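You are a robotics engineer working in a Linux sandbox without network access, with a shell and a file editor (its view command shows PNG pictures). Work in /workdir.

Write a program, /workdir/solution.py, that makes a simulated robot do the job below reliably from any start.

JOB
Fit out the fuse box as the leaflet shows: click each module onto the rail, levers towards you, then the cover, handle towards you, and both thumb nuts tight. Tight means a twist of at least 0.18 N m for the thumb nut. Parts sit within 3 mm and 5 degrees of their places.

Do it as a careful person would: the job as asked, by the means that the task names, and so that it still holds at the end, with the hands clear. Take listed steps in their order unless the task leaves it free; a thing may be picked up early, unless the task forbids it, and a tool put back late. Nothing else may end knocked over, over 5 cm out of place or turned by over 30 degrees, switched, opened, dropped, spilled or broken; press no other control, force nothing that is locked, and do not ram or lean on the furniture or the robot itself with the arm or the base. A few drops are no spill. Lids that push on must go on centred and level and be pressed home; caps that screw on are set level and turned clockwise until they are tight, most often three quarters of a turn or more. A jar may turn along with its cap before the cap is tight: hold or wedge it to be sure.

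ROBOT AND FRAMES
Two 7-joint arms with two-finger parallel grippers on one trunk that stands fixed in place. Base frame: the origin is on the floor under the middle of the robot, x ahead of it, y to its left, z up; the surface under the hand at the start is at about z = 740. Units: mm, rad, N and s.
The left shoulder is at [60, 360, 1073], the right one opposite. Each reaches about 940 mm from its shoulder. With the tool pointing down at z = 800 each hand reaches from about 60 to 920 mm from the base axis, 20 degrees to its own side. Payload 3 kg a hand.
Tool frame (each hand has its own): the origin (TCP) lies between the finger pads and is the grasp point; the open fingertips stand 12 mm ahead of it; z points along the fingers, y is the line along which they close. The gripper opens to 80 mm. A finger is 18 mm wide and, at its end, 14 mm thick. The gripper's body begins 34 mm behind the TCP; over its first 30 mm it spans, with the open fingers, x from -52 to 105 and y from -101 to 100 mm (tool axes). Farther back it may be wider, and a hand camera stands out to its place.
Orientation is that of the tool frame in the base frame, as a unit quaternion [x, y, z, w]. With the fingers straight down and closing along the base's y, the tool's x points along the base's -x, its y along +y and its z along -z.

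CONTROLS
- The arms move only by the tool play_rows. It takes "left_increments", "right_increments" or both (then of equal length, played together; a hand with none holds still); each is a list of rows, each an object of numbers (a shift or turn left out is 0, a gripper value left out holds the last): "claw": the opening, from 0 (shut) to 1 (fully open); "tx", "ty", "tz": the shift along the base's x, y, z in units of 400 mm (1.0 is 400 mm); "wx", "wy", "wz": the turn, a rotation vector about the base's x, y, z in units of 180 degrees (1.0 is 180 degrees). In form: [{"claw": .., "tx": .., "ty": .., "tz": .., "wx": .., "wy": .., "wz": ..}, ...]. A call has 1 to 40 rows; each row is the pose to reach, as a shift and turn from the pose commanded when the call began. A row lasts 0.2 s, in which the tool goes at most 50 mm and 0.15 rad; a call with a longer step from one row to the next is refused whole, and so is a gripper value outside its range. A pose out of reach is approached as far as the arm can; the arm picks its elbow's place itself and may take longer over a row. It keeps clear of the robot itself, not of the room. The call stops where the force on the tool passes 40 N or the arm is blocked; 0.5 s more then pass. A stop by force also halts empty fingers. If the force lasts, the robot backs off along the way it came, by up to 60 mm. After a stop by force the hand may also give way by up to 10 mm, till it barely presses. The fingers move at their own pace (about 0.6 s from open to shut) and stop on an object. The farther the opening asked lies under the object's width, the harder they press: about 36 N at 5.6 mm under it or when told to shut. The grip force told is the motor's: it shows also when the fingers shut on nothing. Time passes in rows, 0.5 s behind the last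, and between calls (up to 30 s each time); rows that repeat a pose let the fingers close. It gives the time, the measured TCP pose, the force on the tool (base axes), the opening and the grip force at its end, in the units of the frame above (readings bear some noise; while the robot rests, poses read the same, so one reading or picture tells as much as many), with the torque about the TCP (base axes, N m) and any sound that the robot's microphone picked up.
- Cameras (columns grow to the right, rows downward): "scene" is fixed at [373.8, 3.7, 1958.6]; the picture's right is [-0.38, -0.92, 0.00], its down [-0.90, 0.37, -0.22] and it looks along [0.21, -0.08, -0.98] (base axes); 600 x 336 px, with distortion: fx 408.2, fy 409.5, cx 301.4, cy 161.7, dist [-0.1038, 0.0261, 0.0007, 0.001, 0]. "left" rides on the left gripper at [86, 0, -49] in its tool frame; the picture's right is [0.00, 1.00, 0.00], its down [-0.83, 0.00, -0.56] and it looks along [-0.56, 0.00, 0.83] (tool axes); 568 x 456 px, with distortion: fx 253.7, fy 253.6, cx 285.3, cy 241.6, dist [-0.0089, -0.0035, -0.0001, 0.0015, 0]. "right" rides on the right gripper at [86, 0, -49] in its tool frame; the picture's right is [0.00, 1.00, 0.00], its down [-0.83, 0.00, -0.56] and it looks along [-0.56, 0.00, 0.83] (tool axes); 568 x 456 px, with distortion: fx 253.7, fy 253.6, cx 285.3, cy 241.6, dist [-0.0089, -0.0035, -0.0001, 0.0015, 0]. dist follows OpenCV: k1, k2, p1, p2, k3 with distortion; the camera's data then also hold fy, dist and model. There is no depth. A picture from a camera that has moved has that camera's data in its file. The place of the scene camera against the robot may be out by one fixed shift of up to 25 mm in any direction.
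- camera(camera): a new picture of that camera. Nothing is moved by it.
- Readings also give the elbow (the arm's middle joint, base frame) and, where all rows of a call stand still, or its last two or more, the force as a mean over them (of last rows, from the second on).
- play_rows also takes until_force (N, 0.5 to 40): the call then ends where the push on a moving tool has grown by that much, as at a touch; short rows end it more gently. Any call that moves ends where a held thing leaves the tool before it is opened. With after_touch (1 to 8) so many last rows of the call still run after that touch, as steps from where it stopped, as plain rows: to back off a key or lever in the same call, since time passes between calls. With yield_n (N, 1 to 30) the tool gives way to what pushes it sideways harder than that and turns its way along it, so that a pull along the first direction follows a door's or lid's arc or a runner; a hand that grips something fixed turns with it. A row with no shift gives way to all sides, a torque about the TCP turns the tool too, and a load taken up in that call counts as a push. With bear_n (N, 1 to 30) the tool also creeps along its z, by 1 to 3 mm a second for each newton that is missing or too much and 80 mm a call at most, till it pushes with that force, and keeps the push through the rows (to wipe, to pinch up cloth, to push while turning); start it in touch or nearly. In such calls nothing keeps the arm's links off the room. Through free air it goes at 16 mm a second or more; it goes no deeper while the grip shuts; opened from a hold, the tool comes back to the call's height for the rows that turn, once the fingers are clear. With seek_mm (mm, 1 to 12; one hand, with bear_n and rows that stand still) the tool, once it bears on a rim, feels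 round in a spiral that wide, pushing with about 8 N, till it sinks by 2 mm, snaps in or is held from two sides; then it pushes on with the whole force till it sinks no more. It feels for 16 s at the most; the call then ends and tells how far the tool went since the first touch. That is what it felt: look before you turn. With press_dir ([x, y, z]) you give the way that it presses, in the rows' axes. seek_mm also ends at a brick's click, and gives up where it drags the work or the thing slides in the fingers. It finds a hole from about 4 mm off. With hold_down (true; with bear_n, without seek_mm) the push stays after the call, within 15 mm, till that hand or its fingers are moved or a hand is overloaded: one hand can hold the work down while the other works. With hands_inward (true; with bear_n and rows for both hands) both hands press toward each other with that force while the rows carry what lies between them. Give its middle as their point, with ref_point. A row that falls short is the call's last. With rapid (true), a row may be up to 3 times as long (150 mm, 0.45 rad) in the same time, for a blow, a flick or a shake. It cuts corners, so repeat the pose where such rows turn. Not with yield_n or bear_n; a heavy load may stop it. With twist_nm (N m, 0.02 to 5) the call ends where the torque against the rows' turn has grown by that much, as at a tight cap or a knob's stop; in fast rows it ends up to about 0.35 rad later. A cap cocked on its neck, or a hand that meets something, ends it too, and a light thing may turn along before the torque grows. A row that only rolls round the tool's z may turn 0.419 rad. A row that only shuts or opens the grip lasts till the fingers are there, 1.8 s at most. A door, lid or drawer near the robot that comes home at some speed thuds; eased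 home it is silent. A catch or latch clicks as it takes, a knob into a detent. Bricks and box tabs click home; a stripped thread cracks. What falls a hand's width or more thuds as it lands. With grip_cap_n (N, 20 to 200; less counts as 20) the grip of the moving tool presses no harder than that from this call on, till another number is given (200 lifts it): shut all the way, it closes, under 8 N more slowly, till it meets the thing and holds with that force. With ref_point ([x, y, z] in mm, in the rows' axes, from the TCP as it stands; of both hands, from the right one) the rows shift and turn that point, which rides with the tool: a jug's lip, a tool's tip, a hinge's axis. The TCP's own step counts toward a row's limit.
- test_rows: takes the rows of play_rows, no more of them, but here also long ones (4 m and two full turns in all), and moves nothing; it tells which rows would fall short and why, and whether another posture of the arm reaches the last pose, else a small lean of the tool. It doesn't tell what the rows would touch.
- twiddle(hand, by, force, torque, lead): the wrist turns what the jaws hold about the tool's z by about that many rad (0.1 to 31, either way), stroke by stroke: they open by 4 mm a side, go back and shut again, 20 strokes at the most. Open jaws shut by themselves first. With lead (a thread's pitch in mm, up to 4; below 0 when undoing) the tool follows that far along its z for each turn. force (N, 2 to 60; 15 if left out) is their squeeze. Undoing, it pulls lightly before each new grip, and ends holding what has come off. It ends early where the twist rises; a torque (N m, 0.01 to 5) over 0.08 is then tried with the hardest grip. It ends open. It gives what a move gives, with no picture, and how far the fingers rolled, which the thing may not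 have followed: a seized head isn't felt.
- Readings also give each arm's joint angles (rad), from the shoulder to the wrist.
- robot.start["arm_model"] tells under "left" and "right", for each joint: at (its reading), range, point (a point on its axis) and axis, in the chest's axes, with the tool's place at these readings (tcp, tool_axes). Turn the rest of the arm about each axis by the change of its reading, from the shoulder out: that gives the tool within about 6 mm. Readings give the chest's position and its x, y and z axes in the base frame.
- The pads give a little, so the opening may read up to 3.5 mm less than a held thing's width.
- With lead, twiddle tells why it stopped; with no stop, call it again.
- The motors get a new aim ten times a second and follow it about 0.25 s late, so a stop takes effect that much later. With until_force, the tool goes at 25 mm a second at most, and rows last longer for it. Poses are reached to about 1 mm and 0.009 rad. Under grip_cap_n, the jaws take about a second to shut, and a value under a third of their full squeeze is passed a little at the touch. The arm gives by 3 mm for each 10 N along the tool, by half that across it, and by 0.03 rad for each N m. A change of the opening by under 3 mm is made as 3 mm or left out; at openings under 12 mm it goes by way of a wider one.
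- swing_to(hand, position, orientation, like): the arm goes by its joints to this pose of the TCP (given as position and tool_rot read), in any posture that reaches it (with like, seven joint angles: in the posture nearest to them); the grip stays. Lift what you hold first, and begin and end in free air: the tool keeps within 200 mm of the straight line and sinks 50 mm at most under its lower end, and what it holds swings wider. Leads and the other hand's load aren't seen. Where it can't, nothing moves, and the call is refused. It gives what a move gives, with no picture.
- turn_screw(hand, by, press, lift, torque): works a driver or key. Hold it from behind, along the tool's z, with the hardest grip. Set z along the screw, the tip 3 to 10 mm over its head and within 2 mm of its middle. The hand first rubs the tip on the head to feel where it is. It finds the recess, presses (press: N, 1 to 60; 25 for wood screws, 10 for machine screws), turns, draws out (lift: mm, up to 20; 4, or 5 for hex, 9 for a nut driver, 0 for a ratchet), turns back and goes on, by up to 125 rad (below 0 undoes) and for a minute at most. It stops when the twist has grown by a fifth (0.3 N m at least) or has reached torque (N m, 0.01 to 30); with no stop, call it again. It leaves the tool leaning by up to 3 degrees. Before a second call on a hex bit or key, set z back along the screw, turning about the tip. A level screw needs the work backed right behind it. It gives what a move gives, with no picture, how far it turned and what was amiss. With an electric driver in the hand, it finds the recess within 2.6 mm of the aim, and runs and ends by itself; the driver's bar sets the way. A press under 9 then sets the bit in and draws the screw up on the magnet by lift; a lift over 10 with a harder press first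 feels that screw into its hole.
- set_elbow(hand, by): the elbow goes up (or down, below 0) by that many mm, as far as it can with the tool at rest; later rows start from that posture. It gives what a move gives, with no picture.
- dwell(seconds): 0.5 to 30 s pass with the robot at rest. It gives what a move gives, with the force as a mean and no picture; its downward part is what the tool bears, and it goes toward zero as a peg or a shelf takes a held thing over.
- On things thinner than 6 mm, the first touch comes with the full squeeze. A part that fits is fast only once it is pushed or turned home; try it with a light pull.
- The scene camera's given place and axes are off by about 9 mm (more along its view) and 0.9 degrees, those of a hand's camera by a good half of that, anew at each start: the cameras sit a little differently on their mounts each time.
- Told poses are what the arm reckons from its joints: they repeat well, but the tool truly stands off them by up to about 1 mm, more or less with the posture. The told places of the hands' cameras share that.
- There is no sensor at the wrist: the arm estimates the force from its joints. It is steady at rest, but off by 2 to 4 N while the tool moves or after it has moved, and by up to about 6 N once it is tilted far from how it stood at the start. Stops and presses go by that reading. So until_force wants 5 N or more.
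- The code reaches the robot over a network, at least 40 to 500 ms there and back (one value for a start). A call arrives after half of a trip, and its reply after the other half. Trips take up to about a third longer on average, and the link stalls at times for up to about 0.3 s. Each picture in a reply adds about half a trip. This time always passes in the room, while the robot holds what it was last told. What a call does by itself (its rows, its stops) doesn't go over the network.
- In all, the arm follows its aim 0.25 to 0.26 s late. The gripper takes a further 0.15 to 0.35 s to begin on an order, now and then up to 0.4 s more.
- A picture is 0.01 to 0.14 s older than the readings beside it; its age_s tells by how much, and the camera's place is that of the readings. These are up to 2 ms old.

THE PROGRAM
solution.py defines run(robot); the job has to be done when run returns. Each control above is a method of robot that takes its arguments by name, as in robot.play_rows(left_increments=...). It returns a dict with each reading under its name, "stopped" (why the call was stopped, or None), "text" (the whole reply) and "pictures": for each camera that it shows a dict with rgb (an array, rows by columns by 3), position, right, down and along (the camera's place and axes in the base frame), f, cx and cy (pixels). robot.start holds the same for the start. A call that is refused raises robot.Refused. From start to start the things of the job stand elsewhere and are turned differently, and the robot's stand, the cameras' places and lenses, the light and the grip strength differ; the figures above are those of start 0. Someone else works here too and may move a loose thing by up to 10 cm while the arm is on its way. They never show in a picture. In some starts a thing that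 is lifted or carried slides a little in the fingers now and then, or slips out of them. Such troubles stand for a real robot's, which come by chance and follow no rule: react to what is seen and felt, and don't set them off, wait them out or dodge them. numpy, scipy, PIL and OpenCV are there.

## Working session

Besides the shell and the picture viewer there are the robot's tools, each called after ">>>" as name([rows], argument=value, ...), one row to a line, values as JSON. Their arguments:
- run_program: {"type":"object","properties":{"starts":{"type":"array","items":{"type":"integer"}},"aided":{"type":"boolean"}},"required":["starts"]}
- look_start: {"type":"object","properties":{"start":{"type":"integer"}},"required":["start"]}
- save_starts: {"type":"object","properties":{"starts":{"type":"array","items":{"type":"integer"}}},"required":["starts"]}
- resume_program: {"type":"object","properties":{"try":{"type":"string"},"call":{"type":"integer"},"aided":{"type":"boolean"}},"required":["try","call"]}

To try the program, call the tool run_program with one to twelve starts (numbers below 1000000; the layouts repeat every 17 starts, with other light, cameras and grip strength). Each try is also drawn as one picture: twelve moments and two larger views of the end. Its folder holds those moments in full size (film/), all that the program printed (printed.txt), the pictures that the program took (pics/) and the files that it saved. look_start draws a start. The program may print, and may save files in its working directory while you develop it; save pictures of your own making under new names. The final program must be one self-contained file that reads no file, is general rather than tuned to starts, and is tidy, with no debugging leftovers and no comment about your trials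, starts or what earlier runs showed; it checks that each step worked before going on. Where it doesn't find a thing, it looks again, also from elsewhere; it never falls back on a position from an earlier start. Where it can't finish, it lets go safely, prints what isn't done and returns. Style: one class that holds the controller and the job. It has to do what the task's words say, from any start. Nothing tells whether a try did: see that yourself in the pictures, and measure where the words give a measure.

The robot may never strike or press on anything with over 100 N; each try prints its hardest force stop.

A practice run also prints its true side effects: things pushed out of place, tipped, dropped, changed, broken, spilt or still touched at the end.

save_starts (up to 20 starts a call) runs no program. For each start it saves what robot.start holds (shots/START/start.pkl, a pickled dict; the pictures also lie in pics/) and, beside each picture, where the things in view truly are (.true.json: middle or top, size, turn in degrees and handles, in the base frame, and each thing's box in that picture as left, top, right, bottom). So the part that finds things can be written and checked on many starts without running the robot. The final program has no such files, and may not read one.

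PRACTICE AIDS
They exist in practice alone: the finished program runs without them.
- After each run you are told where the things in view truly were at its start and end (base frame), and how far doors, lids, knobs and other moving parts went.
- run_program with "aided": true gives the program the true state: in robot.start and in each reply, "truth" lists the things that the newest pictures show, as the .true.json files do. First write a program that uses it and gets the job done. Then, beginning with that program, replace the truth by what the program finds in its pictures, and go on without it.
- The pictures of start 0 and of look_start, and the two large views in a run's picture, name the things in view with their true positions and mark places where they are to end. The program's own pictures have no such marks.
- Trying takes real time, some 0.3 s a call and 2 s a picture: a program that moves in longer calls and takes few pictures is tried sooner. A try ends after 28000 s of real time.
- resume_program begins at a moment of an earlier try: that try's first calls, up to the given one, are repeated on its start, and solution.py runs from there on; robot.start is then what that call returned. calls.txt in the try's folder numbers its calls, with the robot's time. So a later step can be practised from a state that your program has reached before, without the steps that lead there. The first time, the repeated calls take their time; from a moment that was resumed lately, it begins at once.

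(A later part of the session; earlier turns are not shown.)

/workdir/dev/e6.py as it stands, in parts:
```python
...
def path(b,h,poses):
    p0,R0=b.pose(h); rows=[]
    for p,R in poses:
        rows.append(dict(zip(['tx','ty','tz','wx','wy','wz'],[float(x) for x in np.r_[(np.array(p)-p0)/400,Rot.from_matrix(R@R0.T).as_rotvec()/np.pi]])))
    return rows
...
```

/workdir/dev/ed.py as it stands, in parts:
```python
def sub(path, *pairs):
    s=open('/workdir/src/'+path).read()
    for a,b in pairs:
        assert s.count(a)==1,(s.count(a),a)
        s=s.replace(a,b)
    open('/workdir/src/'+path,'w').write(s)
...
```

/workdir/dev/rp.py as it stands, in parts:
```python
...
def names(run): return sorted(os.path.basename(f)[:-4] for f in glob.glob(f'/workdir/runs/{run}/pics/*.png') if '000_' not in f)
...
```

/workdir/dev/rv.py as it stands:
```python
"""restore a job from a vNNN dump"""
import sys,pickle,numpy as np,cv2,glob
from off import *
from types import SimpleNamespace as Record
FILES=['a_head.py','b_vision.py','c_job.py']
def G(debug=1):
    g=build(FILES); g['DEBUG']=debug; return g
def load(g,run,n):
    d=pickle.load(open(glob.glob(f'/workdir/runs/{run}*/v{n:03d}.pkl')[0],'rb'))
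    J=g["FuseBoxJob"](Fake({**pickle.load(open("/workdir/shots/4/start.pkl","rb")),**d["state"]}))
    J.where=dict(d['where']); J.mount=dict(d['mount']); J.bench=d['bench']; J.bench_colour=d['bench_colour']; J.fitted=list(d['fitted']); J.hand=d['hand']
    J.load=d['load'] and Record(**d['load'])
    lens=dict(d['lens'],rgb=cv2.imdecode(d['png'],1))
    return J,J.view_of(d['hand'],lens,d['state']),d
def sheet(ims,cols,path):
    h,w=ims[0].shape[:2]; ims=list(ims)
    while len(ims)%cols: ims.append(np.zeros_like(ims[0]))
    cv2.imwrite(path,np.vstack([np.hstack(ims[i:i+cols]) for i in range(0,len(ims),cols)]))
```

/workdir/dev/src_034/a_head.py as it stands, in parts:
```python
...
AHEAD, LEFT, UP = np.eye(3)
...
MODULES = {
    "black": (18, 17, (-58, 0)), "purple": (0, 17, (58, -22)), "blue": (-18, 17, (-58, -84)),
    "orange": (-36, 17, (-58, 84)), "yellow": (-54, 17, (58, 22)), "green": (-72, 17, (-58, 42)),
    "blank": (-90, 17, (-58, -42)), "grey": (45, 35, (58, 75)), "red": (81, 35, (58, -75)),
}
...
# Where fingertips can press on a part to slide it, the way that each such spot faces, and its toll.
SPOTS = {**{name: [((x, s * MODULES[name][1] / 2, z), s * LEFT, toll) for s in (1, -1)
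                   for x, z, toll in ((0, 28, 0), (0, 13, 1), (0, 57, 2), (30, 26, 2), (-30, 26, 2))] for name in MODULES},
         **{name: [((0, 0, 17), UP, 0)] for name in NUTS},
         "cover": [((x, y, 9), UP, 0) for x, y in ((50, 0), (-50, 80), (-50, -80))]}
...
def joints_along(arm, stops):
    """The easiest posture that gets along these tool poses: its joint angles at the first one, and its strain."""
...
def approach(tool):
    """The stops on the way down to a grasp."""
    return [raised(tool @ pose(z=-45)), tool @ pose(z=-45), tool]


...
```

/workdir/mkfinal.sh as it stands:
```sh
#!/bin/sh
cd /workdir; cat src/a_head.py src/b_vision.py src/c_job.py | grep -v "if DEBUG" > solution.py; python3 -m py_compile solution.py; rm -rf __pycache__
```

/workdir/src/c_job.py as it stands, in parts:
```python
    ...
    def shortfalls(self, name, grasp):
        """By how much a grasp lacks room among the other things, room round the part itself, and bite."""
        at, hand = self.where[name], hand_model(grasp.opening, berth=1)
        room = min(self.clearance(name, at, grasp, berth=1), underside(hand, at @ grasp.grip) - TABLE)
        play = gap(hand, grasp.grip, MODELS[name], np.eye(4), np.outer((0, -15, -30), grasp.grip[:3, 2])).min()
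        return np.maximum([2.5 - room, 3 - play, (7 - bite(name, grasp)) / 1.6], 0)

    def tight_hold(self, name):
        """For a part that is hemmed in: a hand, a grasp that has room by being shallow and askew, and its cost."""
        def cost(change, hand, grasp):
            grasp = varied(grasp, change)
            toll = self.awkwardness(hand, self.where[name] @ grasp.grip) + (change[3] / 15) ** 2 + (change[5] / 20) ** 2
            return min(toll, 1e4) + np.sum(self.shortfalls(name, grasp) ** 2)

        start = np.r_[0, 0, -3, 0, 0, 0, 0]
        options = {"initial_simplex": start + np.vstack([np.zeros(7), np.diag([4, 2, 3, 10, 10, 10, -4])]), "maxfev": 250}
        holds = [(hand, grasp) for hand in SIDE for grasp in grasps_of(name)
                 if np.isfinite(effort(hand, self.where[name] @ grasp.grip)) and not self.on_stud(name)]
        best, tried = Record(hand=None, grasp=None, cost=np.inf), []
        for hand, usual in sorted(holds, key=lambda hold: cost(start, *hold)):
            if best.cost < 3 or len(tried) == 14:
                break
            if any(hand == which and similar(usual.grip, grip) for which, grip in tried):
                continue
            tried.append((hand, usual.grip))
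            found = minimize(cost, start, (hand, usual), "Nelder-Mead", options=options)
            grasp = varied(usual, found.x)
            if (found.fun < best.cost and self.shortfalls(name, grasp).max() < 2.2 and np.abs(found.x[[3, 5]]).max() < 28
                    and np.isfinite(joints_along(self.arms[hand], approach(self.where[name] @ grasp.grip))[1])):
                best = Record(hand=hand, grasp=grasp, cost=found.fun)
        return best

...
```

```bash
cd /workdir; d=runs/035_start32; sed -n 790,925p $d/printed.txt | cut -c1-170; ls $d/pics | wc -l; ls $d/pics | tail -5; tail -5 $d/calls.txt; cat dev/rp.py
```

```text
      > r [452.1 -82.1 920. ] miss [-0.6 -0.4 -0.2  0.   0.   0. ] F [ 0.9  0.1 -1. ] w 44.2 
  plan blank weighed (2, 2) cpu 228
      0 right part [450. -80. 858.] [ 0. -0.  1.] grip [ 0.  -2.8 61.4] w 45 lean 0 yaw -225 posture [395.  37. -54.] cost 0.0
      1 right part [ 675. -259.  759.] [-0.  0.  1.] grip [ 0.  -2.8 61.4] w 45 lean 0 yaw 90 posture [536.  36. -36.] cost 0.31
      > r [ 657.7 -181.9  920.4] miss [-0.   0.4 -0.3 -0.  -0.  -0.1] F [ 0.6  0.7 -0.4] w 44.2 swing [ 0.18  0.42 -0.    1.92  0.69  0.9  -1.99] got [ 0.18  0.42 -0.01  
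STRESS DROP blank [-17.05 -12.04 180.12] t 936.9
[938 s] Setback: the blank has slipped out.
      > r [ 660.4 -201.2  954.7] miss [-0.2 -0.1  0.2  0.   0.   0. ] F [ 1.5  0.7 -0.1] w 57.2 
      > r [ 660.2 -201.3  954.9] miss [0.1 0.  0.1 0.  0.  0. ] F [1.7 0.7 0. ] w 80.0 
      > r [ 480. -520. 1000.] miss [ 0.   0.5  0.5 -0.1 -0.  -0.1] F [ 1.1  0.9 -0.5] w 80.0 swing [-0.34 -0.11 -0.    2.36 -0.07  1.05 -0.31] got [-0.32 -0.12 -0.02  2.3
      > r [ 730. -500. 1000.] miss [ 0.3  0.1 -0.1  0.1  0.2 -0.1] F [ 0.8 -0.9  0.7] w 80.0 swing [-0.2   0.54  0.    1.48 -0.02  1.22 -0.19] got [-0.23  0.54  0.03  1.4
      > r [ 720. -200. 1000.] miss [ 0.4 -1.7 -0.1  0.1  0.2 -0.2] F [ 0.9 -0.7 -0.8] w 80.0 swing [ 0.23  0.52 -0.    1.51  0.02  1.2   0.22] got [0.22 0.52 0.01 1.5  0.
      > r [ 620. -140.  980.] miss [ 0.   0.3 -0.3 -0.2  0.2  0.2] F [ 1.3 -0.4 -0.1] w 80.0 swing [ 0.48  0.25 -0.15  2.    0.27  0.89  1.56] got [ 0.41  0.25 -0.08  2. 
      > r [ 480. -160. 1000.] miss [-0.4  0.  -0.1 -0.3  0.1  0.2] F [ 1.6 -0.3  0.6] w 80.0 swing [ 0.41 -0.02 -0.    2.25  0.11  1.16  0.35] got [ 0.39 -0.02  0.02  2.2
      > r [ 620. -170.  980.] miss [ 0.4 -0.3  0.1  0.1 -0.2  0.1] F [0.2 0.3 0.5] w 80.0 swing [ 0.37  0.26 -0.    1.96 -0.19  0.99 -1.09] got [ 0.38  0.26 -0.01  1.96 -
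      > r [ 620. -480.  980.] miss [-0.1 -0.3  0.3 -0.1  0.2  0. ] F [0.3 0.9 0.5] w 80.0 swing [-0.21  0.18  0.    2.09 -0.    0.88 -1.78] got [-0.22  0.18  0.01  2.09 -
      > r [ 400. -560. 1050.] miss [ 0.  -0.4 -0.1  0.1 -0.3  0. ] F [ 0.9  0.3 -0.2] w 80.0 swing [-0.53 -0.44 -0.    2.58 -0.    1.   -0.53] got [-0.52 -0.45 -0.02  2.5
      > l [ 480.  400. 1000.] miss [ 0.3 -0.1 -0.4 -0.1  0.1  0.1] F [0.4 0.6 0.7] w 79.6 swing [-0.09 -0.19  0.    2.45 -0.02  1.06 -0.08] got [-0.09 -0.19 -0.    2.44 -
      > l [ 740.  380. 1000.] miss [ 0.3 -0.1 -0.3  0.1  0.2 -0. ] F [0.2 2.4 0.7] w 79.6 swing [-0.03  0.52 -0.    1.5  -0.    1.21 -0.03] got [-0.04  0.53  0.02  1.49 -
      > l [ 720.  120. 1000.] miss [ 0.2  1.4 -0.1  0.1  0.2 -0. ] F [1.  2.3 0.9] w 79.6 swing [ 0.34  0.6  -0.    1.38  0.03  1.25  0.33] got [0.33 0.6  0.01 1.37 0.02 
      > l [620.  60. 980.] miss [-0.2  0.  -0.5 -0.2 -0.1 -0. ] F [0.6 1.7 1.4] w 79.6 swing [ 0.72  0.34 -0.29  1.87  0.34  0.91  1.64] got [ 0.7   0.34 -0.27  1.88  0.3
      > l [ 480.   80. 1000.] miss [ 0.1  0.7  0.3 -0.1  0.1  0.1] F [ 1.3  0.6 -1.1] w 79.6 swing [0.54 0.08 0.   2.13 0.15 1.17 0.47] got [ 0.65  0.08 -0.11  2.13  0.15
      > l [620. 100. 980.] miss [ 0.6  0.  -0.3 -0.1  0.2 -0.1] F [0.3 1.6 0.3] w 79.6 swing [ 0.47  0.34 -0.    1.84 -0.18  1.05 -1.  ] got [ 0.43  0.34  0.04  1.83 -0.1
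      > l [620. 400. 980.] miss [-0.1  1.6  0.  -0.1 -0.2 -0. ] F [ 1.1  0.8 -0.5] w 79.6 swing [-0.07  0.15  0.    2.13  0.    0.86 -1.64] got [-0.06  0.15 -0.01  2.13  
    found assembly 0.86 0.49 [ 674.7 -169.5  740.1] [-0. -0.  1.] 0 of 1
    found leaflet 0.88 0.33 [ 874.8 -169.3  740. ] [-0.5  -0.    0.87] 0 of 1
    found cover 0.85 0.92 [ 809.4 -574.7  740.2] [ 0. -0.  1.] -92 of 1
    found red 0.97 0.68 [791.5  66.4 757.6] [-0. -1.  0.] -123 of 1
    found holder 0.72 0.76 [677.5 155.7 739.5] [ 0. -0.  1.] 0 of 1
    found grey 0.93 0.58 [803.9 336.8 757.4] [-0. -1. -0.] 140 of 1
    found first nut 0.97 0.9 [ 613.4 -427.6  739.9] [ 0. -0.  1.] -48 of 1
    found second nut 0.95 0.87 [ 578.1 -503.7  739.9] [ 0. -0.  1.] -78 of 1
    found assembly 0.86 0.57 [ 674.7 -169.5  740.1] [-0. -0.  1.] 0 of 1
    found leaflet 0.88 0.33 [ 874.8 -169.3  740. ] [-0.5  -0.    0.87] 0 of 1
    found cover 0.85 0.92 [ 809.4 -574.7  740.2] [ 0. -0.  1.] -92 of 1
    found red 0.97 0.68 [791.5  66.4 757.6] [-0. -1.  0.] -123 of 1
    found holder 0.72 0.76 [677.5 155.7 739.5] [ 0. -0.  1.] 0 of 1
    found grey 0.93 0.58 [803.9 336.8 757.4] [-0. -1. -0.] 140 of 1
    found first nut 0.98 0.89 [ 613.4 -427.6  739.9] [ 0. -0.  1.] -49 of 1
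    found second nut 0.95 0.86 [ 578.1 -503.7  739.9] [ 0. -0.  1.] -78 of 1
    found assembly 0.86 0.57 [ 674.7 -169.5  740.1] [-0. -0.  1.] 0 of 1
    found leaflet 0.88 0.33 [ 874.8 -169.3  740. ] [-0.5  -0.    0.87] 0 of 1
    found cover 0.85 0.92 [ 809.4 -574.7  740.2] [ 0. -0.  1.] -92 of 1
    found red 0.97 0.68 [791.5  66.4 757.6] [-0. -1.  0.] -123 of 1
    found holder 0.71 0.76 [677.5 155.7 739.5] [ 0. -0.  1.] 0 of 1
    found grey 0.93 0.58 [803.9 336.8 757.4] [-0. -1. -0.] 140 of 1
    found first nut 0.98 0.88 [ 613.4 -427.6  739.9] [ 0. -0.  1.] -50 of 1
    found second nut 0.95 0.86 [ 578.1 -503.7  739.9] [ 0. -0.  1.] -78 of 1
      > l [457.9 371.6 996.9] miss [ 0.3  0.5 -0.3  0.3 -0.1 -0. ] F [ 0.7  1.3 -0.2] w 79.6 swing [-0.03 -0.26  0.    2.52 -0.01  1.05 -0.02] got [-0.07 -0.26  0.04  2.5
      > l [716.3 399.8 986.5] miss [-0.   0.3 -0.4 -0.2  0.  -0.1] F [ 0.3  0.8 -0.7] w 79.6 swing [-0.06  0.46 -0.    1.63 -0.01  1.14 -0.06] got [-0.08  0.46  0.02  1.6
      > l [717.6  95.7 979.9] miss [-0.3 -1.   0.1 -0.   0.  -0.1] F [-0.1  1.5  0.3] w 79.6 swing [ 0.37  0.64 -0.    1.36  0.03  1.22  0.36] got [0.37 0.64 0.01 1.36 0.
      > l [607.1  84.1 954.3] miss [0.1 0.6 0.3 0.2 0.  0.2] F [ 0.3  0.7 -0.8] w 79.6 swing [ 0.67  0.32 -0.25  1.98  0.33  0.83  1.61] got [ 0.64  0.31 -0.22  1.98  0.3
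      > l [468.4  64.2 993.1] miss [ 0.1  0.4  0.2  0.1 -0.2  0.2] F [ 1.7 -0.3 -2.7] w 79.6 swing [0.58 0.08 0.   2.14 0.16 1.14 0.5 ] got [ 0.62  0.08 -0.04  2.15  0.16
      > l [613.3 123.5 973.7] miss [ 0.4 -0.3  0.4 -0.  -0.2 -0. ] F [0.6 2.8 0. ] w 79.6 swing [ 0.44  0.3  -0.    1.91 -0.19  1.01 -1.02] got [ 0.45  0.3  -0.01  1.92 -
      > l [610.7 373.5 950.4] miss [ 0.3 -1.5  0.7  0.  -0.  -0.2] F [-0.1  1.3  0.6] w 79.6 swing [-0.02  0.17  0.    2.19  0.    0.78 -1.6 ] got [-0.01  0.17 -0.01  2.1
      > l [ 400.  560. 1050.] miss [ 0.  -0.9 -0.2  0.2  0.   0. ] F [ 0.7  0.7 -0.1] w 79.6 swing [-0.53 -0.45 -0.    2.58 -0.    1.   -0.53] got [-0.52 -0.45 -0.01  2.5
      > r [ 458.5 -549.7  973.4] miss [ 0.2  0.3  0.3  0.1 -0.  -0.2] F [ 0.  -0.5  0.2] w 80.0 swing [-0.42 -0.1  -0.    2.42 -0.09  0.97 -0.37] got [-0.49 -0.1   0.07  
      > r [ 717.5 -483.4  977.8] miss [ 0.5  0.2  0.3 -0.1  0.3  0. ] F [ 0.4  0.2 -0.6] w 80.0 swing [-0.18  0.5   0.    1.58 -0.02  1.14 -0.17] got [-0.2   0.51  0.03  
      > r [ 705.  -175.5  981.3] miss [-0.1 -0.3  0.1 -0.1  0.2 -0.1] F [ 0.6 -0.7 -1. ] w 80.0 swing [ 0.27  0.5  -0.    1.57  0.03  1.15  0.26] got [0.27 0.51 0.01 1.57
      > r [ 612.6 -162.   966.3] miss [-0.4 -0.1  0.2 -0.1  0.1  0. ] F [ 1.3 -0.5 -0.1] w 80.0 swing [ 0.42  0.23 -0.12  2.06  0.27  0.85  1.52] got [ 0.41  0.23 -0.11  
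      > r [ 463.9 -187.9  978.9] miss [-0.8 -0.4 -0.   0.  -0.2  0.3] F [ 0.2 -0.2 -0.1] w 80.0 swing [ 0.37 -0.07 -0.    2.36  0.1   1.09  0.31] got [ 0.39 -0.07 -0.02  
      > r [ 591.4 -142.2  977.2] miss [-0.  -0.   0.4  0.2  0.1  0.2] F [-0.7 -1.1 -0.5] w 80.0 swing [ 0.43  0.22 -0.    2.02 -0.19  0.98 -1.03] got [ 0.38  0.22  0.05  
      > r [ 615.4 -507.7  966.3] miss [ 0.6  0.  -0.1 -0.  -0.2  0.2] F [ 0.5  0.8 -2. ] w 80.0 swing [-0.26  0.2   0.    2.09 -0.    0.85 -1.83] got [-0.25  0.2  -0.01  
    found assembly 0.84 0.59 [ 674.5 -169.6  740.1] [-0. -0.  1.] 0 of 1
    found leaflet 0.69 0.31 [ 875.4 -168.9  740. ] [-0.5  -0.    0.87] 0 of 1
    found holder 0.6 0.78 [677.3 159.5 740.1] [ 0. -0.  1.] 0 of 4
    found cover 0.86 0.91 [ 809.6 -574.9  740.1] [ 0. -0.  1.] -92 of 2
    found red 0.96 0.72 [791.6  66.4 757.5] [-0. -1.  0.] -123 of 3
    found holder 0.45 0.77 [677.8 152.  739.9] [ 0. -0.  1.] 1 of 4
    found grey 0.92 0.62 [803.9 336.7 757.5] [-0. -1. -0.] 140 of 3
    found first nut 0.98 0.88 [ 613.3 -427.7  739.9] [-0. -0.  1.] 1 of 2
    found second nut 0.94 0.92 [ 578.2 -504.   739.9] [ 0. -0.  1.] -95 of 2
    found assembly 0.84 0.59 [ 674.5 -169.6  740.1] [-0. -0.  1.] 0 of 1
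    found leaflet 0.71 0.31 [ 875.4 -168.8  740. ] [-0.5  -0.    0.87] 0 of 1
    found cover 0.86 0.91 [ 809.6 -574.9  740.1] [ 0. -0.  1.] -92 of 1
    found red 0.96 0.72 [791.6  66.4 757.5] [-0. -1.  0.] -123 of 1
    found holder 0.66 0.76 [677.5 155.6 739.6] [-0. -0.  1.] 0 of 1
    found grey 0.92 0.62 [803.9 336.7 757.5] [-0. -1. -0.] 140 of 1
    found first nut 0.98 0.89 [ 613.3 -427.7  739.9] [-0. -0.  1.] -1 of 1
    found second nut 0.93 0.91 [ 578.2 -504.   739.9] [ 0. -0.  1.] -93 of 1
    found assembly 0.83 0.59 [ 674.5 -169.6  740.1] [-0. -0.  1.] 0 of 1
    found leaflet 0.71 0.31 [ 875.4 -168.9  740. ] [-0.5  -0.    0.87] 0 of 1
    found cover 0.86 0.91 [ 809.6 -574.9  740.1] [ 0. -0.  1.] -92 of 1
    found red 0.96 0.72 [791.6  66.4 757.5] [-0. -1.  0.] -123 of 1
    found holder 0.71 0.76 [677.5 155.8 739.5] [ 0. -0.  1.] 0 of 1
    found grey 0.92 0.62 [803.9 336.7 757.5] [-0. -1. -0.] 140 of 1
    found first nut 0.98 0.89 [ 613.3 -427.7  739.9] [-0. -0.  1.] -3 of 1
    found second nut 0.93 0.92 [ 578.2 -504.   739.9] [ 0. -0.  1.] -91 of 1
      > r [ 463.1 -499.4  986. ] miss [ 0.  -0.1 -0.6 -0.1 -0.1 -0.2] F [ 1.6  0.1 -0.1] w 80.0 swing [-0.31 -0.16  0.    2.45 -0.06  1.01 -0.28] got [-0.25 -0.16 -0.07  
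      > r [ 690.1 -537.8  989.2] miss [-0.   0.1 -1.   0.1  0.   0.3] F [ 0.8  0.8 -0.8] w 80.0 swing [-0.27  0.45  0.    1.65 -0.03  1.13 -0.26] got [-0.27  0.45 -0.    
      > r [ 687.  -154.9  984.1] miss [ 0.1 -1.1  0.3  0.1  0.  -0.1] F [-0.5  0.   0.2] w 80.0 swing [ 0.31  0.47 -0.    1.63  0.03  1.13  0.3 ] got [0.3  0.46 0.   1.63
      > r [ 572.7 -157.6  973. ] miss [ 0.2 -1.4 -0.1  0.  -0.1  0.1] F [ 0.9 -0.3  0.3] w 80.0 swing [ 0.42  0.12 -0.08  2.19  0.25  0.81  1.56] got [ 0.43  0.12 -0.09  
      > r [ 437.4 -100.9  983.7] miss [-0.2  0.3  0.3 -0.1 -0.3 -0.1] F [ 1.  -0.3 -0.3] w 80.0 swing [ 0.55 -0.03  0.    2.31  0.15  1.09  0.47] got [ 0.5  -0.04  0.05  
      > r [ 594.6 -114.3  964.9] miss [ 0.4 -0.   0.1 -0.1 -0.1 -0.1] F [ 0.6 -0.1 -1.5] w 80.0 swing [ 0.47  0.28 -0.    1.97 -0.19  0.98 -0.99] got [ 0.47  0.28 -0.    
      > r [ 571.5 -499.7  929.1] miss [ 0.8  0.8 -0.5 -0.1  0.2  0.3] F [ 0.7 -0.4 -0.7] w 80.0 swing [-0.27  0.15 -0.    2.28 -0.    0.71 -1.84] got [-0.25  0.15 -0.01  
      > r [ 400. -560. 1050.] miss [ 0.6  1.3 -0.2 -0.2 -0.1 -0.2] F [ 0.6 -0.8 -1.5] w 80.0 swing [-0.53 -0.44 -0.    2.58 -0.    1.   -0.53] got [-0.54 -0.45  0.01  2.5
      > l [442.9 422.  990.5] miss [ 0.  -2.2 -0.3  0.  -0.1  0. ] F [1.5 0.9 0.2] w 79.6 swing [-0.15 -0.28  0.    2.56 -0.03  1.03 -0.13] got [-0.15 -0.28  0.    2.57 -
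      > l [692.6 323.  992.3] miss [-0.6  0.2  0.1  0.2  0.   0.1] F [-0.1  1.5 -0.1] w 79.6 swing [ 0.06  0.38 -0.    1.74  0.01  1.11  0.05] got [ 0.04  0.38  0.02  1.7
      > l [704.1 110.3 960.8] miss [-1.1  0.4  0.4  0.3  0.2  0.1] F [-0.7  0.6  0.7] w 79.6 swing [ 0.36  0.59 -0.    1.49  0.03  1.14  0.35] got [0.36 0.59 0.   1.49 0.
      > l [614.8  95.  954.6] miss [-0.5  0.5 -0.5 -0.1 -0.1 -0.1] F [-0.2  1.   0.5] w 79.6 swing [ 0.63  0.32 -0.23  1.97  0.33  0.84  1.59] got [ 0.57  0.32 -0.17  1.9
      > l [458.1 133.7 959.7] miss [ 0.1  0.3  0.1 -0.1  0.2 -0.1] F [ 1.4  0.7 -0.1] w 79.6 swing [0.48 0.01 0.   2.33 0.14 1.04 0.39] got [ 0.52  0.01 -0.04  2.32  0.14
      > l [602.5  80.9 957.7] miss [-0.2  0.4 -0.4  0.1  0.1  0.1] F [ 0.1  1.2 -0.9] w 79.6 swing [ 0.51  0.35 -0.    1.88 -0.18  1.   -0.95] got [ 0.47  0.35  0.05  1.8
      > l [571.3 457.3 950.2] miss [-0.1  0.2 -0.1 -0.1 -0.1 -0.3] F [ 0.1  0.6 -0.1] w 79.6 swing [-0.19  0.09  0.    2.3   0.    0.75 -1.76] got [-0.15  0.09 -0.04  2.3
    found assembly 0.84 0.54 [ 674.8 -169.4  740. ] [-0.  0.  1.] 0 of 1
    found leaflet 0.82 0.26 [ 875.4 -170.5  740. ] [-0.5  -0.    0.87] 0 of 1
    found cover 0.88 0.84 [ 809.5 -575.1  740.1] [-0. -0.  1.] -92 of 1
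    found red 0.97 0.73 [791.7  66.2 757.5] [-0. -1.  0.] -123 of 1
    found holder 0.61 0.84 [677.5 155.8 739.6] [0. 0. 1.] 0 of 1
    found grey 0.93 0.6 [803.6 336.8 757.5] [-0. -1. -0.] 140 of 1
    found first nut 0.97 0.87 [ 613.4 -427.8  739.8] [ 0. -0.  1.] -4 of 1
    found second nut 0.95 0.84 [ 578.  -504.   739.9] [0. 0. 1.] -91 of 1
    found assembly 0.85 0.54 [ 674.8 -169.4  740. ] [-0.  0.  1.] 0 of 1
    found leaflet 0.82 0.26 [ 875.4 -170.5  740. ] [-0.5  -0.    0.87] 0 of 1
    found cover 0.88 0.84 [ 809.5 -575.1  740.1] [-0. -0.  1.] -92 of 1
    found red 0.98 0.73 [791.7  66.2 757.5] [-0. -1.  0.] -123 of 1
    found holder 0.61 0.84 [677.5 155.8 739.6] [0. 0. 1.] 0 of 1
    found grey 0.93 0.6 [803.6 336.8 757.5] [-0. -1. -0.] 140 of 1
    found first nut 0.97 0.86 [ 613.4 -427.8  739.8] [ 0. -0.  1.] -6 of 1
    found second nut 0.95 0.85 [ 578.  -504.   739.9] [0. 0. 1.] -91 of 1
    found assembly 0.85 0.54 [ 674.8 -169.4  740. ] [-0.  0.  1.] 0 of 1
    found leaflet 0.82 0.26 [ 875.4 -170.5  740. ] [-0.5  -0.    0.87] 0 of 1
    found cover 0.88 0.84 [ 809.5 -575.1  740.1] [-0. -0.  1.] -92 of 1
    found red 0.98 0.73 [791.7  66.2 757.5] [-0. -1.  0.] -123 of 1
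    found holder 0.61 0.84 [677.5 155.8 739.6] [0. 0. 1.] 0 of 1
    found grey 0.93 0.6 [803.6 336.8 757.5] [-0. -1. -0.] 140 of 1
    found first nut 0.97 0.87 [ 613.4 -427.8  739.8] [ 0. -0.  1.] -8 of 1
    found second nut 0.95 0.85 [ 578.  -504.   739.9] [0. 0. 1.] -92 of 1
== blank 1114.9
      > l [ 480.  400. 1000.] miss [0.  0.  0.1 0.  0.3 0.1] F [ 2.2  2.  -1.4] w 79.6 swing [-0.09 -0.19  0.    2.45 -0.02  1.06 -0.08] got [-0.13 -0.19  0.04  2.44 -0.0
      > l [ 740.  380. 1000.] miss [ 0.5 -0.4  0.4  0.   0.2  0. ] F [ 0.   0.9 -0.2] w 79.6 swing [-0.03  0.52 -0.    1.5  -0.    1.21 -0.03] got [-0.03  0.52  0.01  1.4
      > l [ 720.  120. 1000.] miss [ 0.5 -1.1  0.   0.1 -0.1 -0. ] F [0.7 2.1 1.3] w 79.6 swing [ 0.34  0.6  -0.    1.38  0.03  1.25  0.33] got [0.34 0.6  0.01 1.37 0.03 
      > l [620.  60. 980.] miss [-0.2 -0.3  0.1  0.3 -0.  -0. ] F [1.6 3.4 1.2] w 79.6 swing [ 0.72  0.34 -0.29  1.87  0.34  0.91  1.64] got [ 0.69  0.34 -0.25  1.87  0.3
      > l [ 480.   80. 1000.] miss [-0.1  0.3  0.  -0.1 -0.1 -0.1] F [0.  1.1 0.3] w 79.6 swing [0.54 0.08 0.   2.13 0.15 1.17 0.47] got [ 0.64  0.08 -0.1   2.13  0.15  1
      > l [620. 100. 980.] miss [-0.1  0.2 -0.5 -0.   0.2 -0.1] F [-0.4  2.4 -0.4] w 79.6 swing [ 0.47  0.34 -0.    1.84 -0.18  1.05 -1.  ] got [ 0.43  0.34  0.05  1.83 -
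      > l [620. 400. 980.] miss [-0.7  0.2  0.5  0.   0.2 -0.2] F [0.6 1.  0.3] w 79.6 swing [-0.07  0.15  0.    2.13  0.    0.86 -1.64] got [-0.07  0.15 -0.    2.13  0. 
      > l [ 400.  560. 1050.] miss [-0.8  0.3  0.  -0.  -0.2  0.1] F [ 1.  -0.8  0.1] w 79.6 swing [-0.53 -0.45 -0.    2.58 -0.    1.   -0.53] got [-0.52 -0.45 -0.01  2.5
500
834_left.png
838_left.json
838_left.png
840_left.json
840_left.png
794 1420.0 s play_rows
795 1421.4 s play_rows
796 1422.8 s play_rows
797 1424.1 s play_rows
798 1428.2 s swing_to
"""views from the pics of a clean run"""
import json,os
from rv import *
AX=np.array([[0,1,0],[-0.827,0,-0.5622],[-0.5622,0,0.827]]).T
def names(run): return sorted(os.path.basename(f)[:-4] for f in glob.glob(f'/workdir/runs/{run}/pics/*.png') if '000_' not in f)
def view(g,J,run,name,width=80):
    d=json.load(open(f'/workdir/runs/{run}/pics/{name}.json')); d['rgb']=cv2.imread(f'/workdir/runs/{run}/pics/{name}.png')[...,::-1].copy()
    for k in('position','right','down','along'): d[k]=np.array(d[k])
    h=name.split('_')[1]; R=g['Rotation'].from_matrix(np.c_[d['right'],d['down'],d['along']]@AX.T)
    st={h+'_tool_rot':R.as_quat(),h+'_position':d['position']-R.apply([86,0,-49]),h+'_grip_width':width}
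    return J.view_of(h,d,st)
def job(g): return g['FuseBoxJob'](Fake(pickle.load(open('/workdir/shots/4/start.pkl','rb'))))
def first(g,run):
    J=job(g); f=f'/tmp/first_{run}.pkl'
    if not os.path.exists(f):
        V=[view(g,J,run,n) for n in names(run)[:14]]; J.tour=lambda v:V
        J.survey(['case',*g['HOMES']]); pickle.dump((J.where,J.mount,J.bench,J.bench_colour),open(f,'wb'))
    J=job(g); J.where,J.mount,J.bench,J.bench_colour=pickle.load(open(f,'rb')); return J
```

View /workdir/runs/035_start32/film.png

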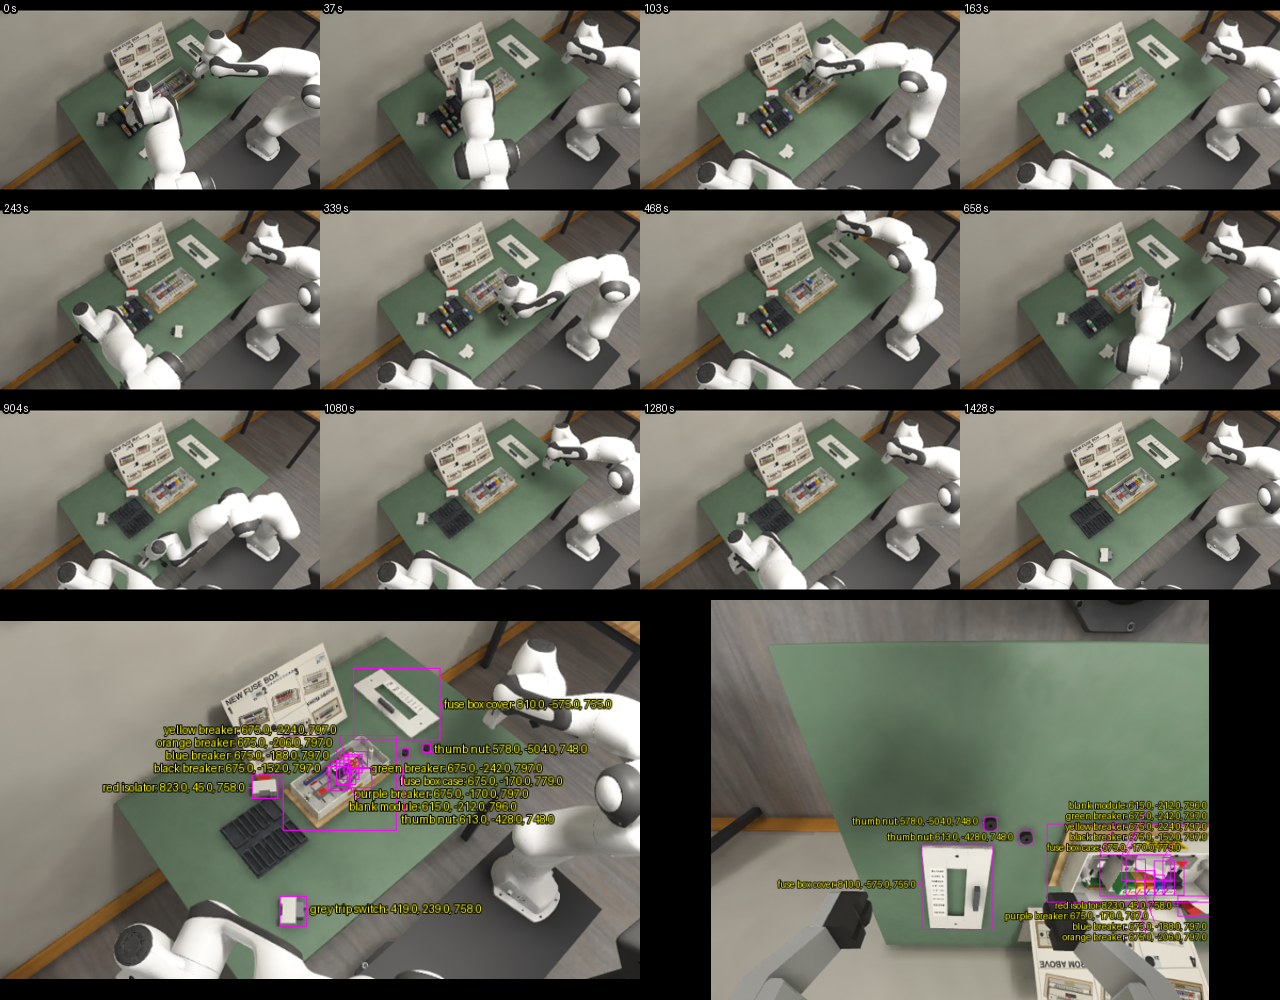

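```bash
cd /workdir/dev; export OMP_NUM_THREADS=1 OPENBLAS_NUM_THREADS=1; cat rp.py | sed -n 18,40p; grep -n " camera" ../runs/035_start32/calls.txt | awk '$2>938 && $2<1010' | head -20; ls ../runs/035_start32/pics/*.png | tail -130 | xargs -n1 basename | tr '\n' ' '
```

```text
    J=job(g); J.where,J.mount,J.bench,J.bench_colour=pickle.load(open(f,'rb')); return J
580:580 944.2 s camera
582:582 946.7 s camera
584:584 949.0 s camera
586:586 952.4 s camera
588:588 955.1 s camera
590:590 957.9 s camera
592:592 959.8 s camera
595:595 964.0 s camera
597:597 966.4 s camera
599:599 968.6 s camera
601:601 972.0 s camera
603:603 974.5 s camera
605:605 977.4 s camera
607:607 979.1 s camera
473_right.png 475_right.png 478_left.png 480_left.png 482_left.png 484_left.png 486_left.png 488_left.png 491_left.png 495_left.png 497_left.png 506_left.png 514_left.png 516_left.png 525_left.png 536_right.png 538_right.png 547_right.png 549_right.png 562_right.png 566_right.png 568_right.png 577_right.png 579_right.png 590_right.png 594_right.png 596_right.png 606_right.png 614_right.png 616_right.png 626_right.png 628_right.png 630_right.png 633_right.png 635_right.png 637_right.png 639_right.png 642_left.png 644_left.png 646_left.png 648_left.png 650_left.png 652_left.png 654_left.png 657_left.png 659_left.png 661_left.png 663_left.png 665_left.png 667_left.png 669_left.png 672_right.png 674_right.png 676_right.png 678_right.png 680_right.png 682_right.png 684_right.png 687_right.png 689_right.png 691_right.png 693_right.png 695_right.png 697_right.png 699_right.png 702_left.png 704_left.png 706_left.png 708_left.png 710_left.png 712_left.png 714_left.png 717_left.png 719_left.png 721_left.png 723_left.png 725_left.png 727_left.png 729_left.png 732_right.png 734_right.png 736_right.png 738_right.png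 740_right.png 742_right.png 744_right.png 747_right.png 749_right.png 751_right.png 753_right.png 755_right.png 757_right.png 759_right.png 762_left.png 764_left.png 766_left.png 768_left.png 770_left.png 772_left.png 774_left.png 777_left.png 779_left.png 781_left.png 783_left.png 785_left.png 787_left.png 789_left.png 792_right.png 794_right.png 796_right.png 798_right.png 800_right.png 802_right.png 804_right.png 806_right.png 809_right.png 811_right.png 813_right.png 815_right.png 817_right.png 819_right.png 822_left.png 824_left.png 826_left.png 828_left.png 830_left.png 832_left.png 834_left.png 838_left.png 840_left.png 
```

```bash
cd /workdir/dev; export OMP_NUM_THREADS=1 OPENBLAS_NUM_THREADS=1; cat > u1.py <<'E'
from rp import *
run='035_start32'
ns=[n for n in names(run) if 626<=int(n[:3])<=654]
print(ns)
ims=[cv2.imread(f'/workdir/runs/{run}/pics/{n}.png') for n in ns]
sheet([ims[i] for i in (2,3,4,5,10,12)],3,'/tmp/u1.png')
E
python3 u1.py
```

```text
['626_right', '628_right', '630_right', '633_right', '635_right', '637_right', '639_right', '642_left', '644_left', '646_left', '648_left', '650_left', '652_left', '654_left']
```

View /tmp/u1.png

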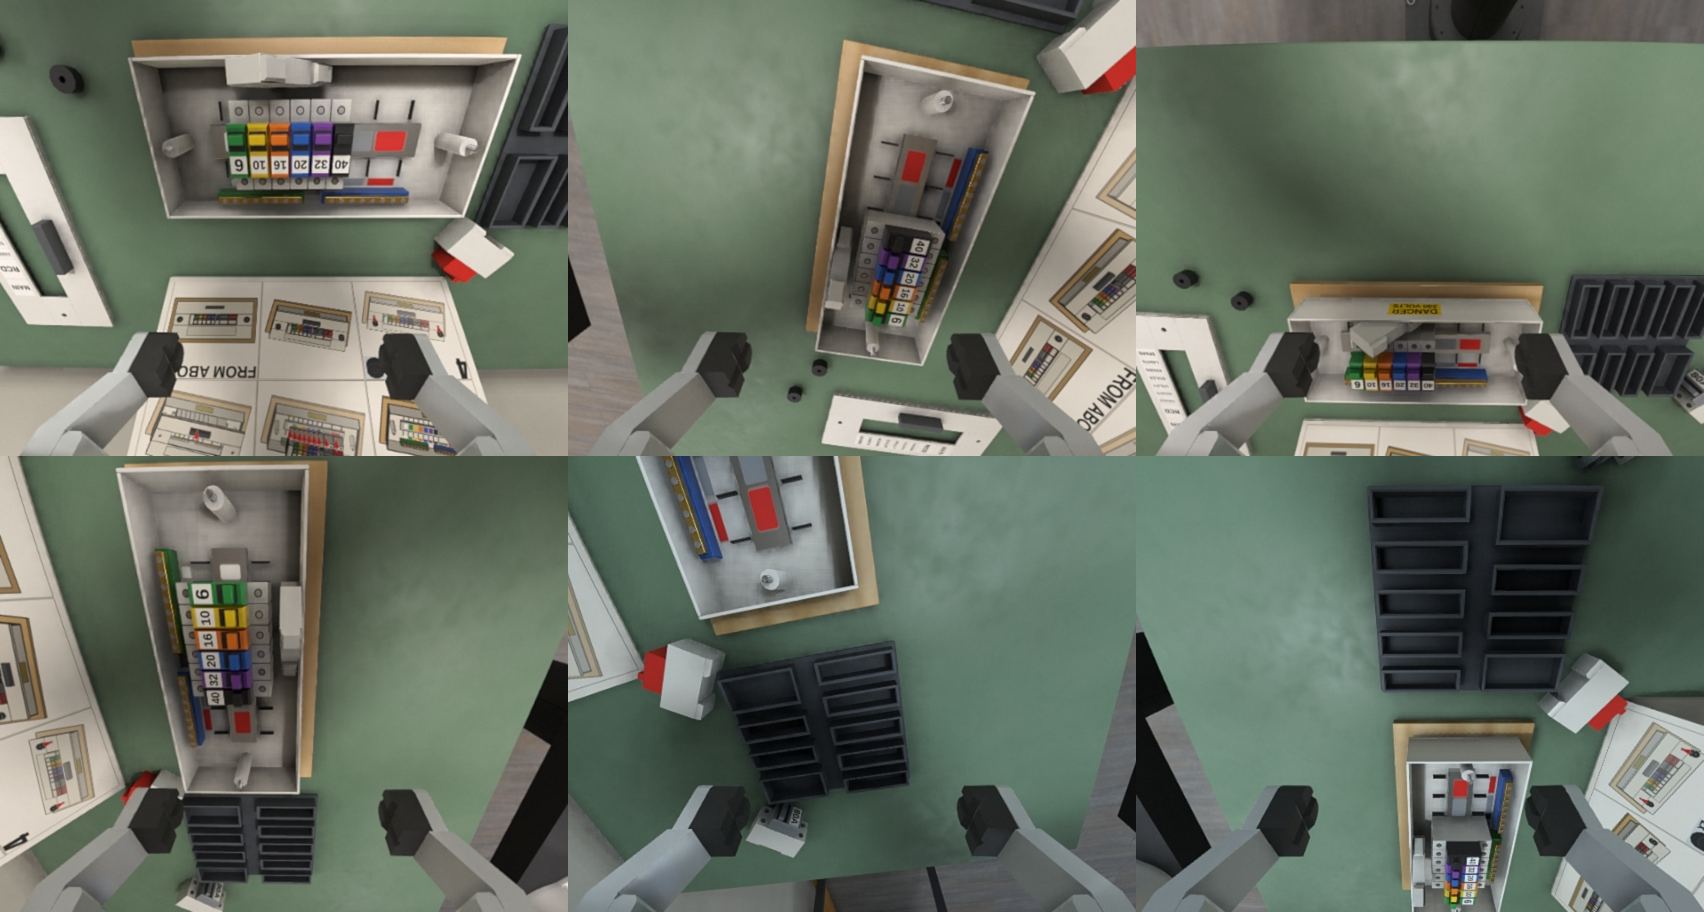

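```bash
cd /workdir; ./mkfinal.sh; awk 'length>120 {print FILENAME": "FNR": "$0}' solution.py; grep -n "DEBUG\|trace_\|dump(" solution.py; python3 -m pyflakes solution.py 2>&1 | head; cat dev/ed.py
```

```text
solution.py: 341:                    for x, z, toll in ((0, 28, 0), (0, 13, 1), (0, 57, 2), (30, 26, 2), (-30, 26, 2))] for name in MODULES},
solution.py: 1396:         options = {"initial_simplex": start + np.vstack([np.zeros(7), np.diag([4, 2, 3, 10, 10, 10, -4])]), "maxfev": 250}
solution.py: 1408:             if (found.fun < best.cost and self.shortfalls(name, grasp).max() < 2.2 and np.abs(found.x[[3, 5]]).max() < 28
python3.13: No module named pyflakes
def sub(path, *pairs):
    s=open('/workdir/src/'+path).read()
    for a,b in pairs:
        assert s.count(a)==1,(s.count(a),a)
        s=s.replace(a,b)
    open('/workdir/src/'+path,'w').write(s)
def method(path, name, new):
    """replace a whole method (or delete it with new='')"""
    s=open('/workdir/src/'+path).read()
    i=s.index(f'    def {name}(')
    ends=[j for j in (s.find('\n    def ',i), s.find('\n    # ---',i), s.find('\n\ndef ',i)) if j>0]
    j=min(ends) if ends else len(s)
    s=s[:i]+new.strip('\n')+'\n'+s[j:] if new else s[:i]+s[j+1:]
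    open('/workdir/src/'+path,'w').write(s)
```

```bash
cd /workdir/dev; cat > /tmp/e.py <<'E'
import sys; sys.path.insert(0,'/workdir/dev')
from ed import *
sub('a_head.py',('''SPOTS = {**{name: [((x, s * MODULES[name][1] / 2, z), s * LEFT, toll) for s in (1, -1)
                   for x, z, toll in ((0, 28, 0), (0, 13, 1), (0, 57, 2), (30, 26, 2), (-30, 26, 2))] for name in MODULES},
''','''SPOTS = {**{name: [((x, s * thickness / 2, z), s * LEFT, toll) for s in (1, -1)
                   for x, z, toll in ((0, 28, 0), (0, 13, 1), (0, 57, 2), (30, 26, 2), (-30, 26, 2))]
            for name, (_, thickness, _) in MODULES.items()},
'''))
sub('c_job.py',('''        options = {"initial_simplex": start + np.vstack([np.zeros(7), np.diag([4, 2, 3, 10, 10, 10, -4])]), "maxfev": 250}
''','''        simplex = start + np.vstack([np.zeros(7), np.diag([4, 2, 3, 10, 10, 10, -4])])
'''),('''"Nelder-Mead", options=options)''','''"Nelder-Mead", options={"initial_simplex": simplex, "maxfev": 250})'''),
('''            if (found.fun < best.cost and self.shortfalls(name, grasp).max() < 2.2 and np.abs(found.x[[3, 5]]).max() < 28
                    and np.isfinite(joints_along(self.arms[hand], approach(self.where[name] @ grasp.grip))[1])):
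                best = Record(hand=hand, grasp=grasp, cost=found.fun)
''','''            sound = self.shortfalls(name, grasp).max() < 2.2 and np.abs(found.x[[3, 5]]).max() < 28
            way_in = approach(self.where[name] @ grasp.grip)
            if sound and found.fun < best.cost and np.isfinite(joints_along(self.arms[hand], way_in)[1]):
                best = Record(hand=hand, grasp=grasp, cost=found.fun)
'''))
E
python3 /tmp/e.py; cd ..; ./mkfinal.sh;  awk 'length>120 {print FILENAME": "FNR": "$0}' solution.py; grep -n "DROP\|Setback\|WORK\|  drag\|  tight\|Fitted\|==" runs/035_start23/printed.txt | cut -c1-260 | tail -40; ls runs/035_start23
```

```text
solution.py: 1407:             found = minimize(cost, start, (hand, usual), "Nelder-Mead", options={"initial_simplex": simplex, "maxfev": 250})
357:== blue 435.9
373:[448 s] Setback: the right hand can't reach there.
455:[553 s] Fitted: blue.
456:== orange 553.1
503:STRESS DROP orange [ 23.14 -47.46 180.53] t 608.3
504:[610 s] Setback: the orange has slipped out.
640:[775 s] Fitted: orange.
641:== yellow 775.4
688:STRESS DROP yellow [-18.78 -58.65 180.25] t 828.5
689:[830 s] Setback: the yellow has slipped out.
728:WORK FREE yellow [ -27.91 -116.12   32.56] [ 0.07  0.99 -0.15] t 871.0
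730:  tight yellow None inf None
732:  drag yellow right [ 753.72 -171.98  794.42] lean 0.0 (array(634.8), array(46.03), np.float64(-14.835106388316518)) [[20.0, 20.0]]
743:WORKED FREE True
744:WORK FREE yellow [ -15.37 -100.16   33.82] [-0.  1. -0.] t 917.9
746:  tight yellow None inf None
747:  drag yellow right [ 769.28 -155.36  794.35] lean 0.0 (array(654.14), array(49.3), np.float64(-28.905853719862307)) [[20.0, 0.0]]
758:WORKED FREE True
759:WORK FREE yellow [ -8.27 -97.26  34.42] [-0.  1. -0.] t 948.4
761:  tight yellow None inf None
762:  drag yellow right [ 777.42 -152.99  794.96] lean 0.0 (array(662.51), array(50.9), np.float64(-13.904330696192432)) [[-20.0, 0.0]]
773:WORKED FREE True
774:WORK FREE yellow [-27.44 -97.17  34.54] [ 0.  1. -0.] t 981.7
776:  tight yellow None inf None
777:WORKED FREE False
778:== yellow 981.7
805:WORK FREE yellow [-27.69 -96.92  34.13] [ 0.01  1.   -0.01] t 1041.6
807:  tight yellow None inf None
808:WORKED FREE False
809:== grey 1041.6
914:[1200 s] Setback: the right hand can't reach there.
1000:[1314 s] Fitted: grey.
1001:== red 1313.6
1020:STRESS DROP red [ -1.75  47.34 181.41] t 1335.5
1021:[1338 s] Setback: the red has slipped out.
1086:== red 1438.5
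1087:== yellow 1438.5
1088:== yellow 1438.5
1089:== red 1438.5
1090:== red 1438.5
calls.txt
film
film.png
pics
printed.txt
solution.py
v001.pkl
v002.pkl
v003.pkl
v004.pkl
v005.pkl
```

```bash
cd /workdir/dev; export OMP_NUM_THREADS=1 OPENBLAS_NUM_THREADS=1; cat > /tmp/e.py <<'E'
import sys; sys.path.insert(0,'/workdir/dev')
from ed import *
sub('c_job.py',('''        simplex = start + np.vstack([np.zeros(7), np.diag([4, 2, 3, 10, 10, 10, -4])])
''','''        steps = np.vstack([np.zeros(7), np.diag([4, 2, 3, 10, 10, 10, -4])])
        options = {"initial_simplex": start + steps, "maxfev": 250}
'''),('''options={"initial_simplex": simplex, "maxfev": 250})''','''options=options)'''))
E
python3 /tmp/e.py; cd ..; ./mkfinal.sh;  awk 'length>120 {print FILENAME": "FNR": "$0}' solution.py; cd dev; time python3 dry.py 17 22 2>&1 | tail -8; cd ..; ./mkfinal.sh; md5sum solution.py; rm -rf dev/src_036; cp -r src dev/src_036
python3 - <<'E'
import ast,re
s=open('/workdir/solution.py').read()
t=ast.parse(s)
names=[n.name for n in ast.walk(t) if isinstance(n,(ast.FunctionDef,ast.ClassDef))]
for n in names:
    if len(re.findall(r'\b'+n+r'\b',s))<2: print('unused',n)
for n in t.body:
    if isinstance(n,ast.Assign):
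        for x in ast.walk(n.targets[0]):
            if isinstance(x,ast.Name) and len(re.findall(r'\b'+x.id+r'\b',s))<2: print('unused',x.id)
print(len(s.splitlines()))
E
```

```text
[347 s] Fitted: blank.
[376 s] Fitted: grey.
[440 s] Fitted: red.
[476 s] Fitted: cover.
[506 s] Fitted: first nut.
[537 s] Fitted: second nut.
[542 s] The fuse box is fitted out.
5 cpu 23 sim 542 bla:r45/2 pur:l45/1 pur:r45/0 blu:r45/1 ora:r45/1 yel:l45/2 yel:r45/0 gre:r45/2 gre:l45/29 via via bla:l45/14 via via bla:r45/0 gre:r45/0 red:l45/10 via via red:l45/0 cov:r14/0 via via fir:r25/0 sec:r25/0
f969655edf301b46acb48c85b69d7975  solution.py
unused __init__
1867
real	0m48.376s
user	0m45.120s
sys	0m2.423s
```

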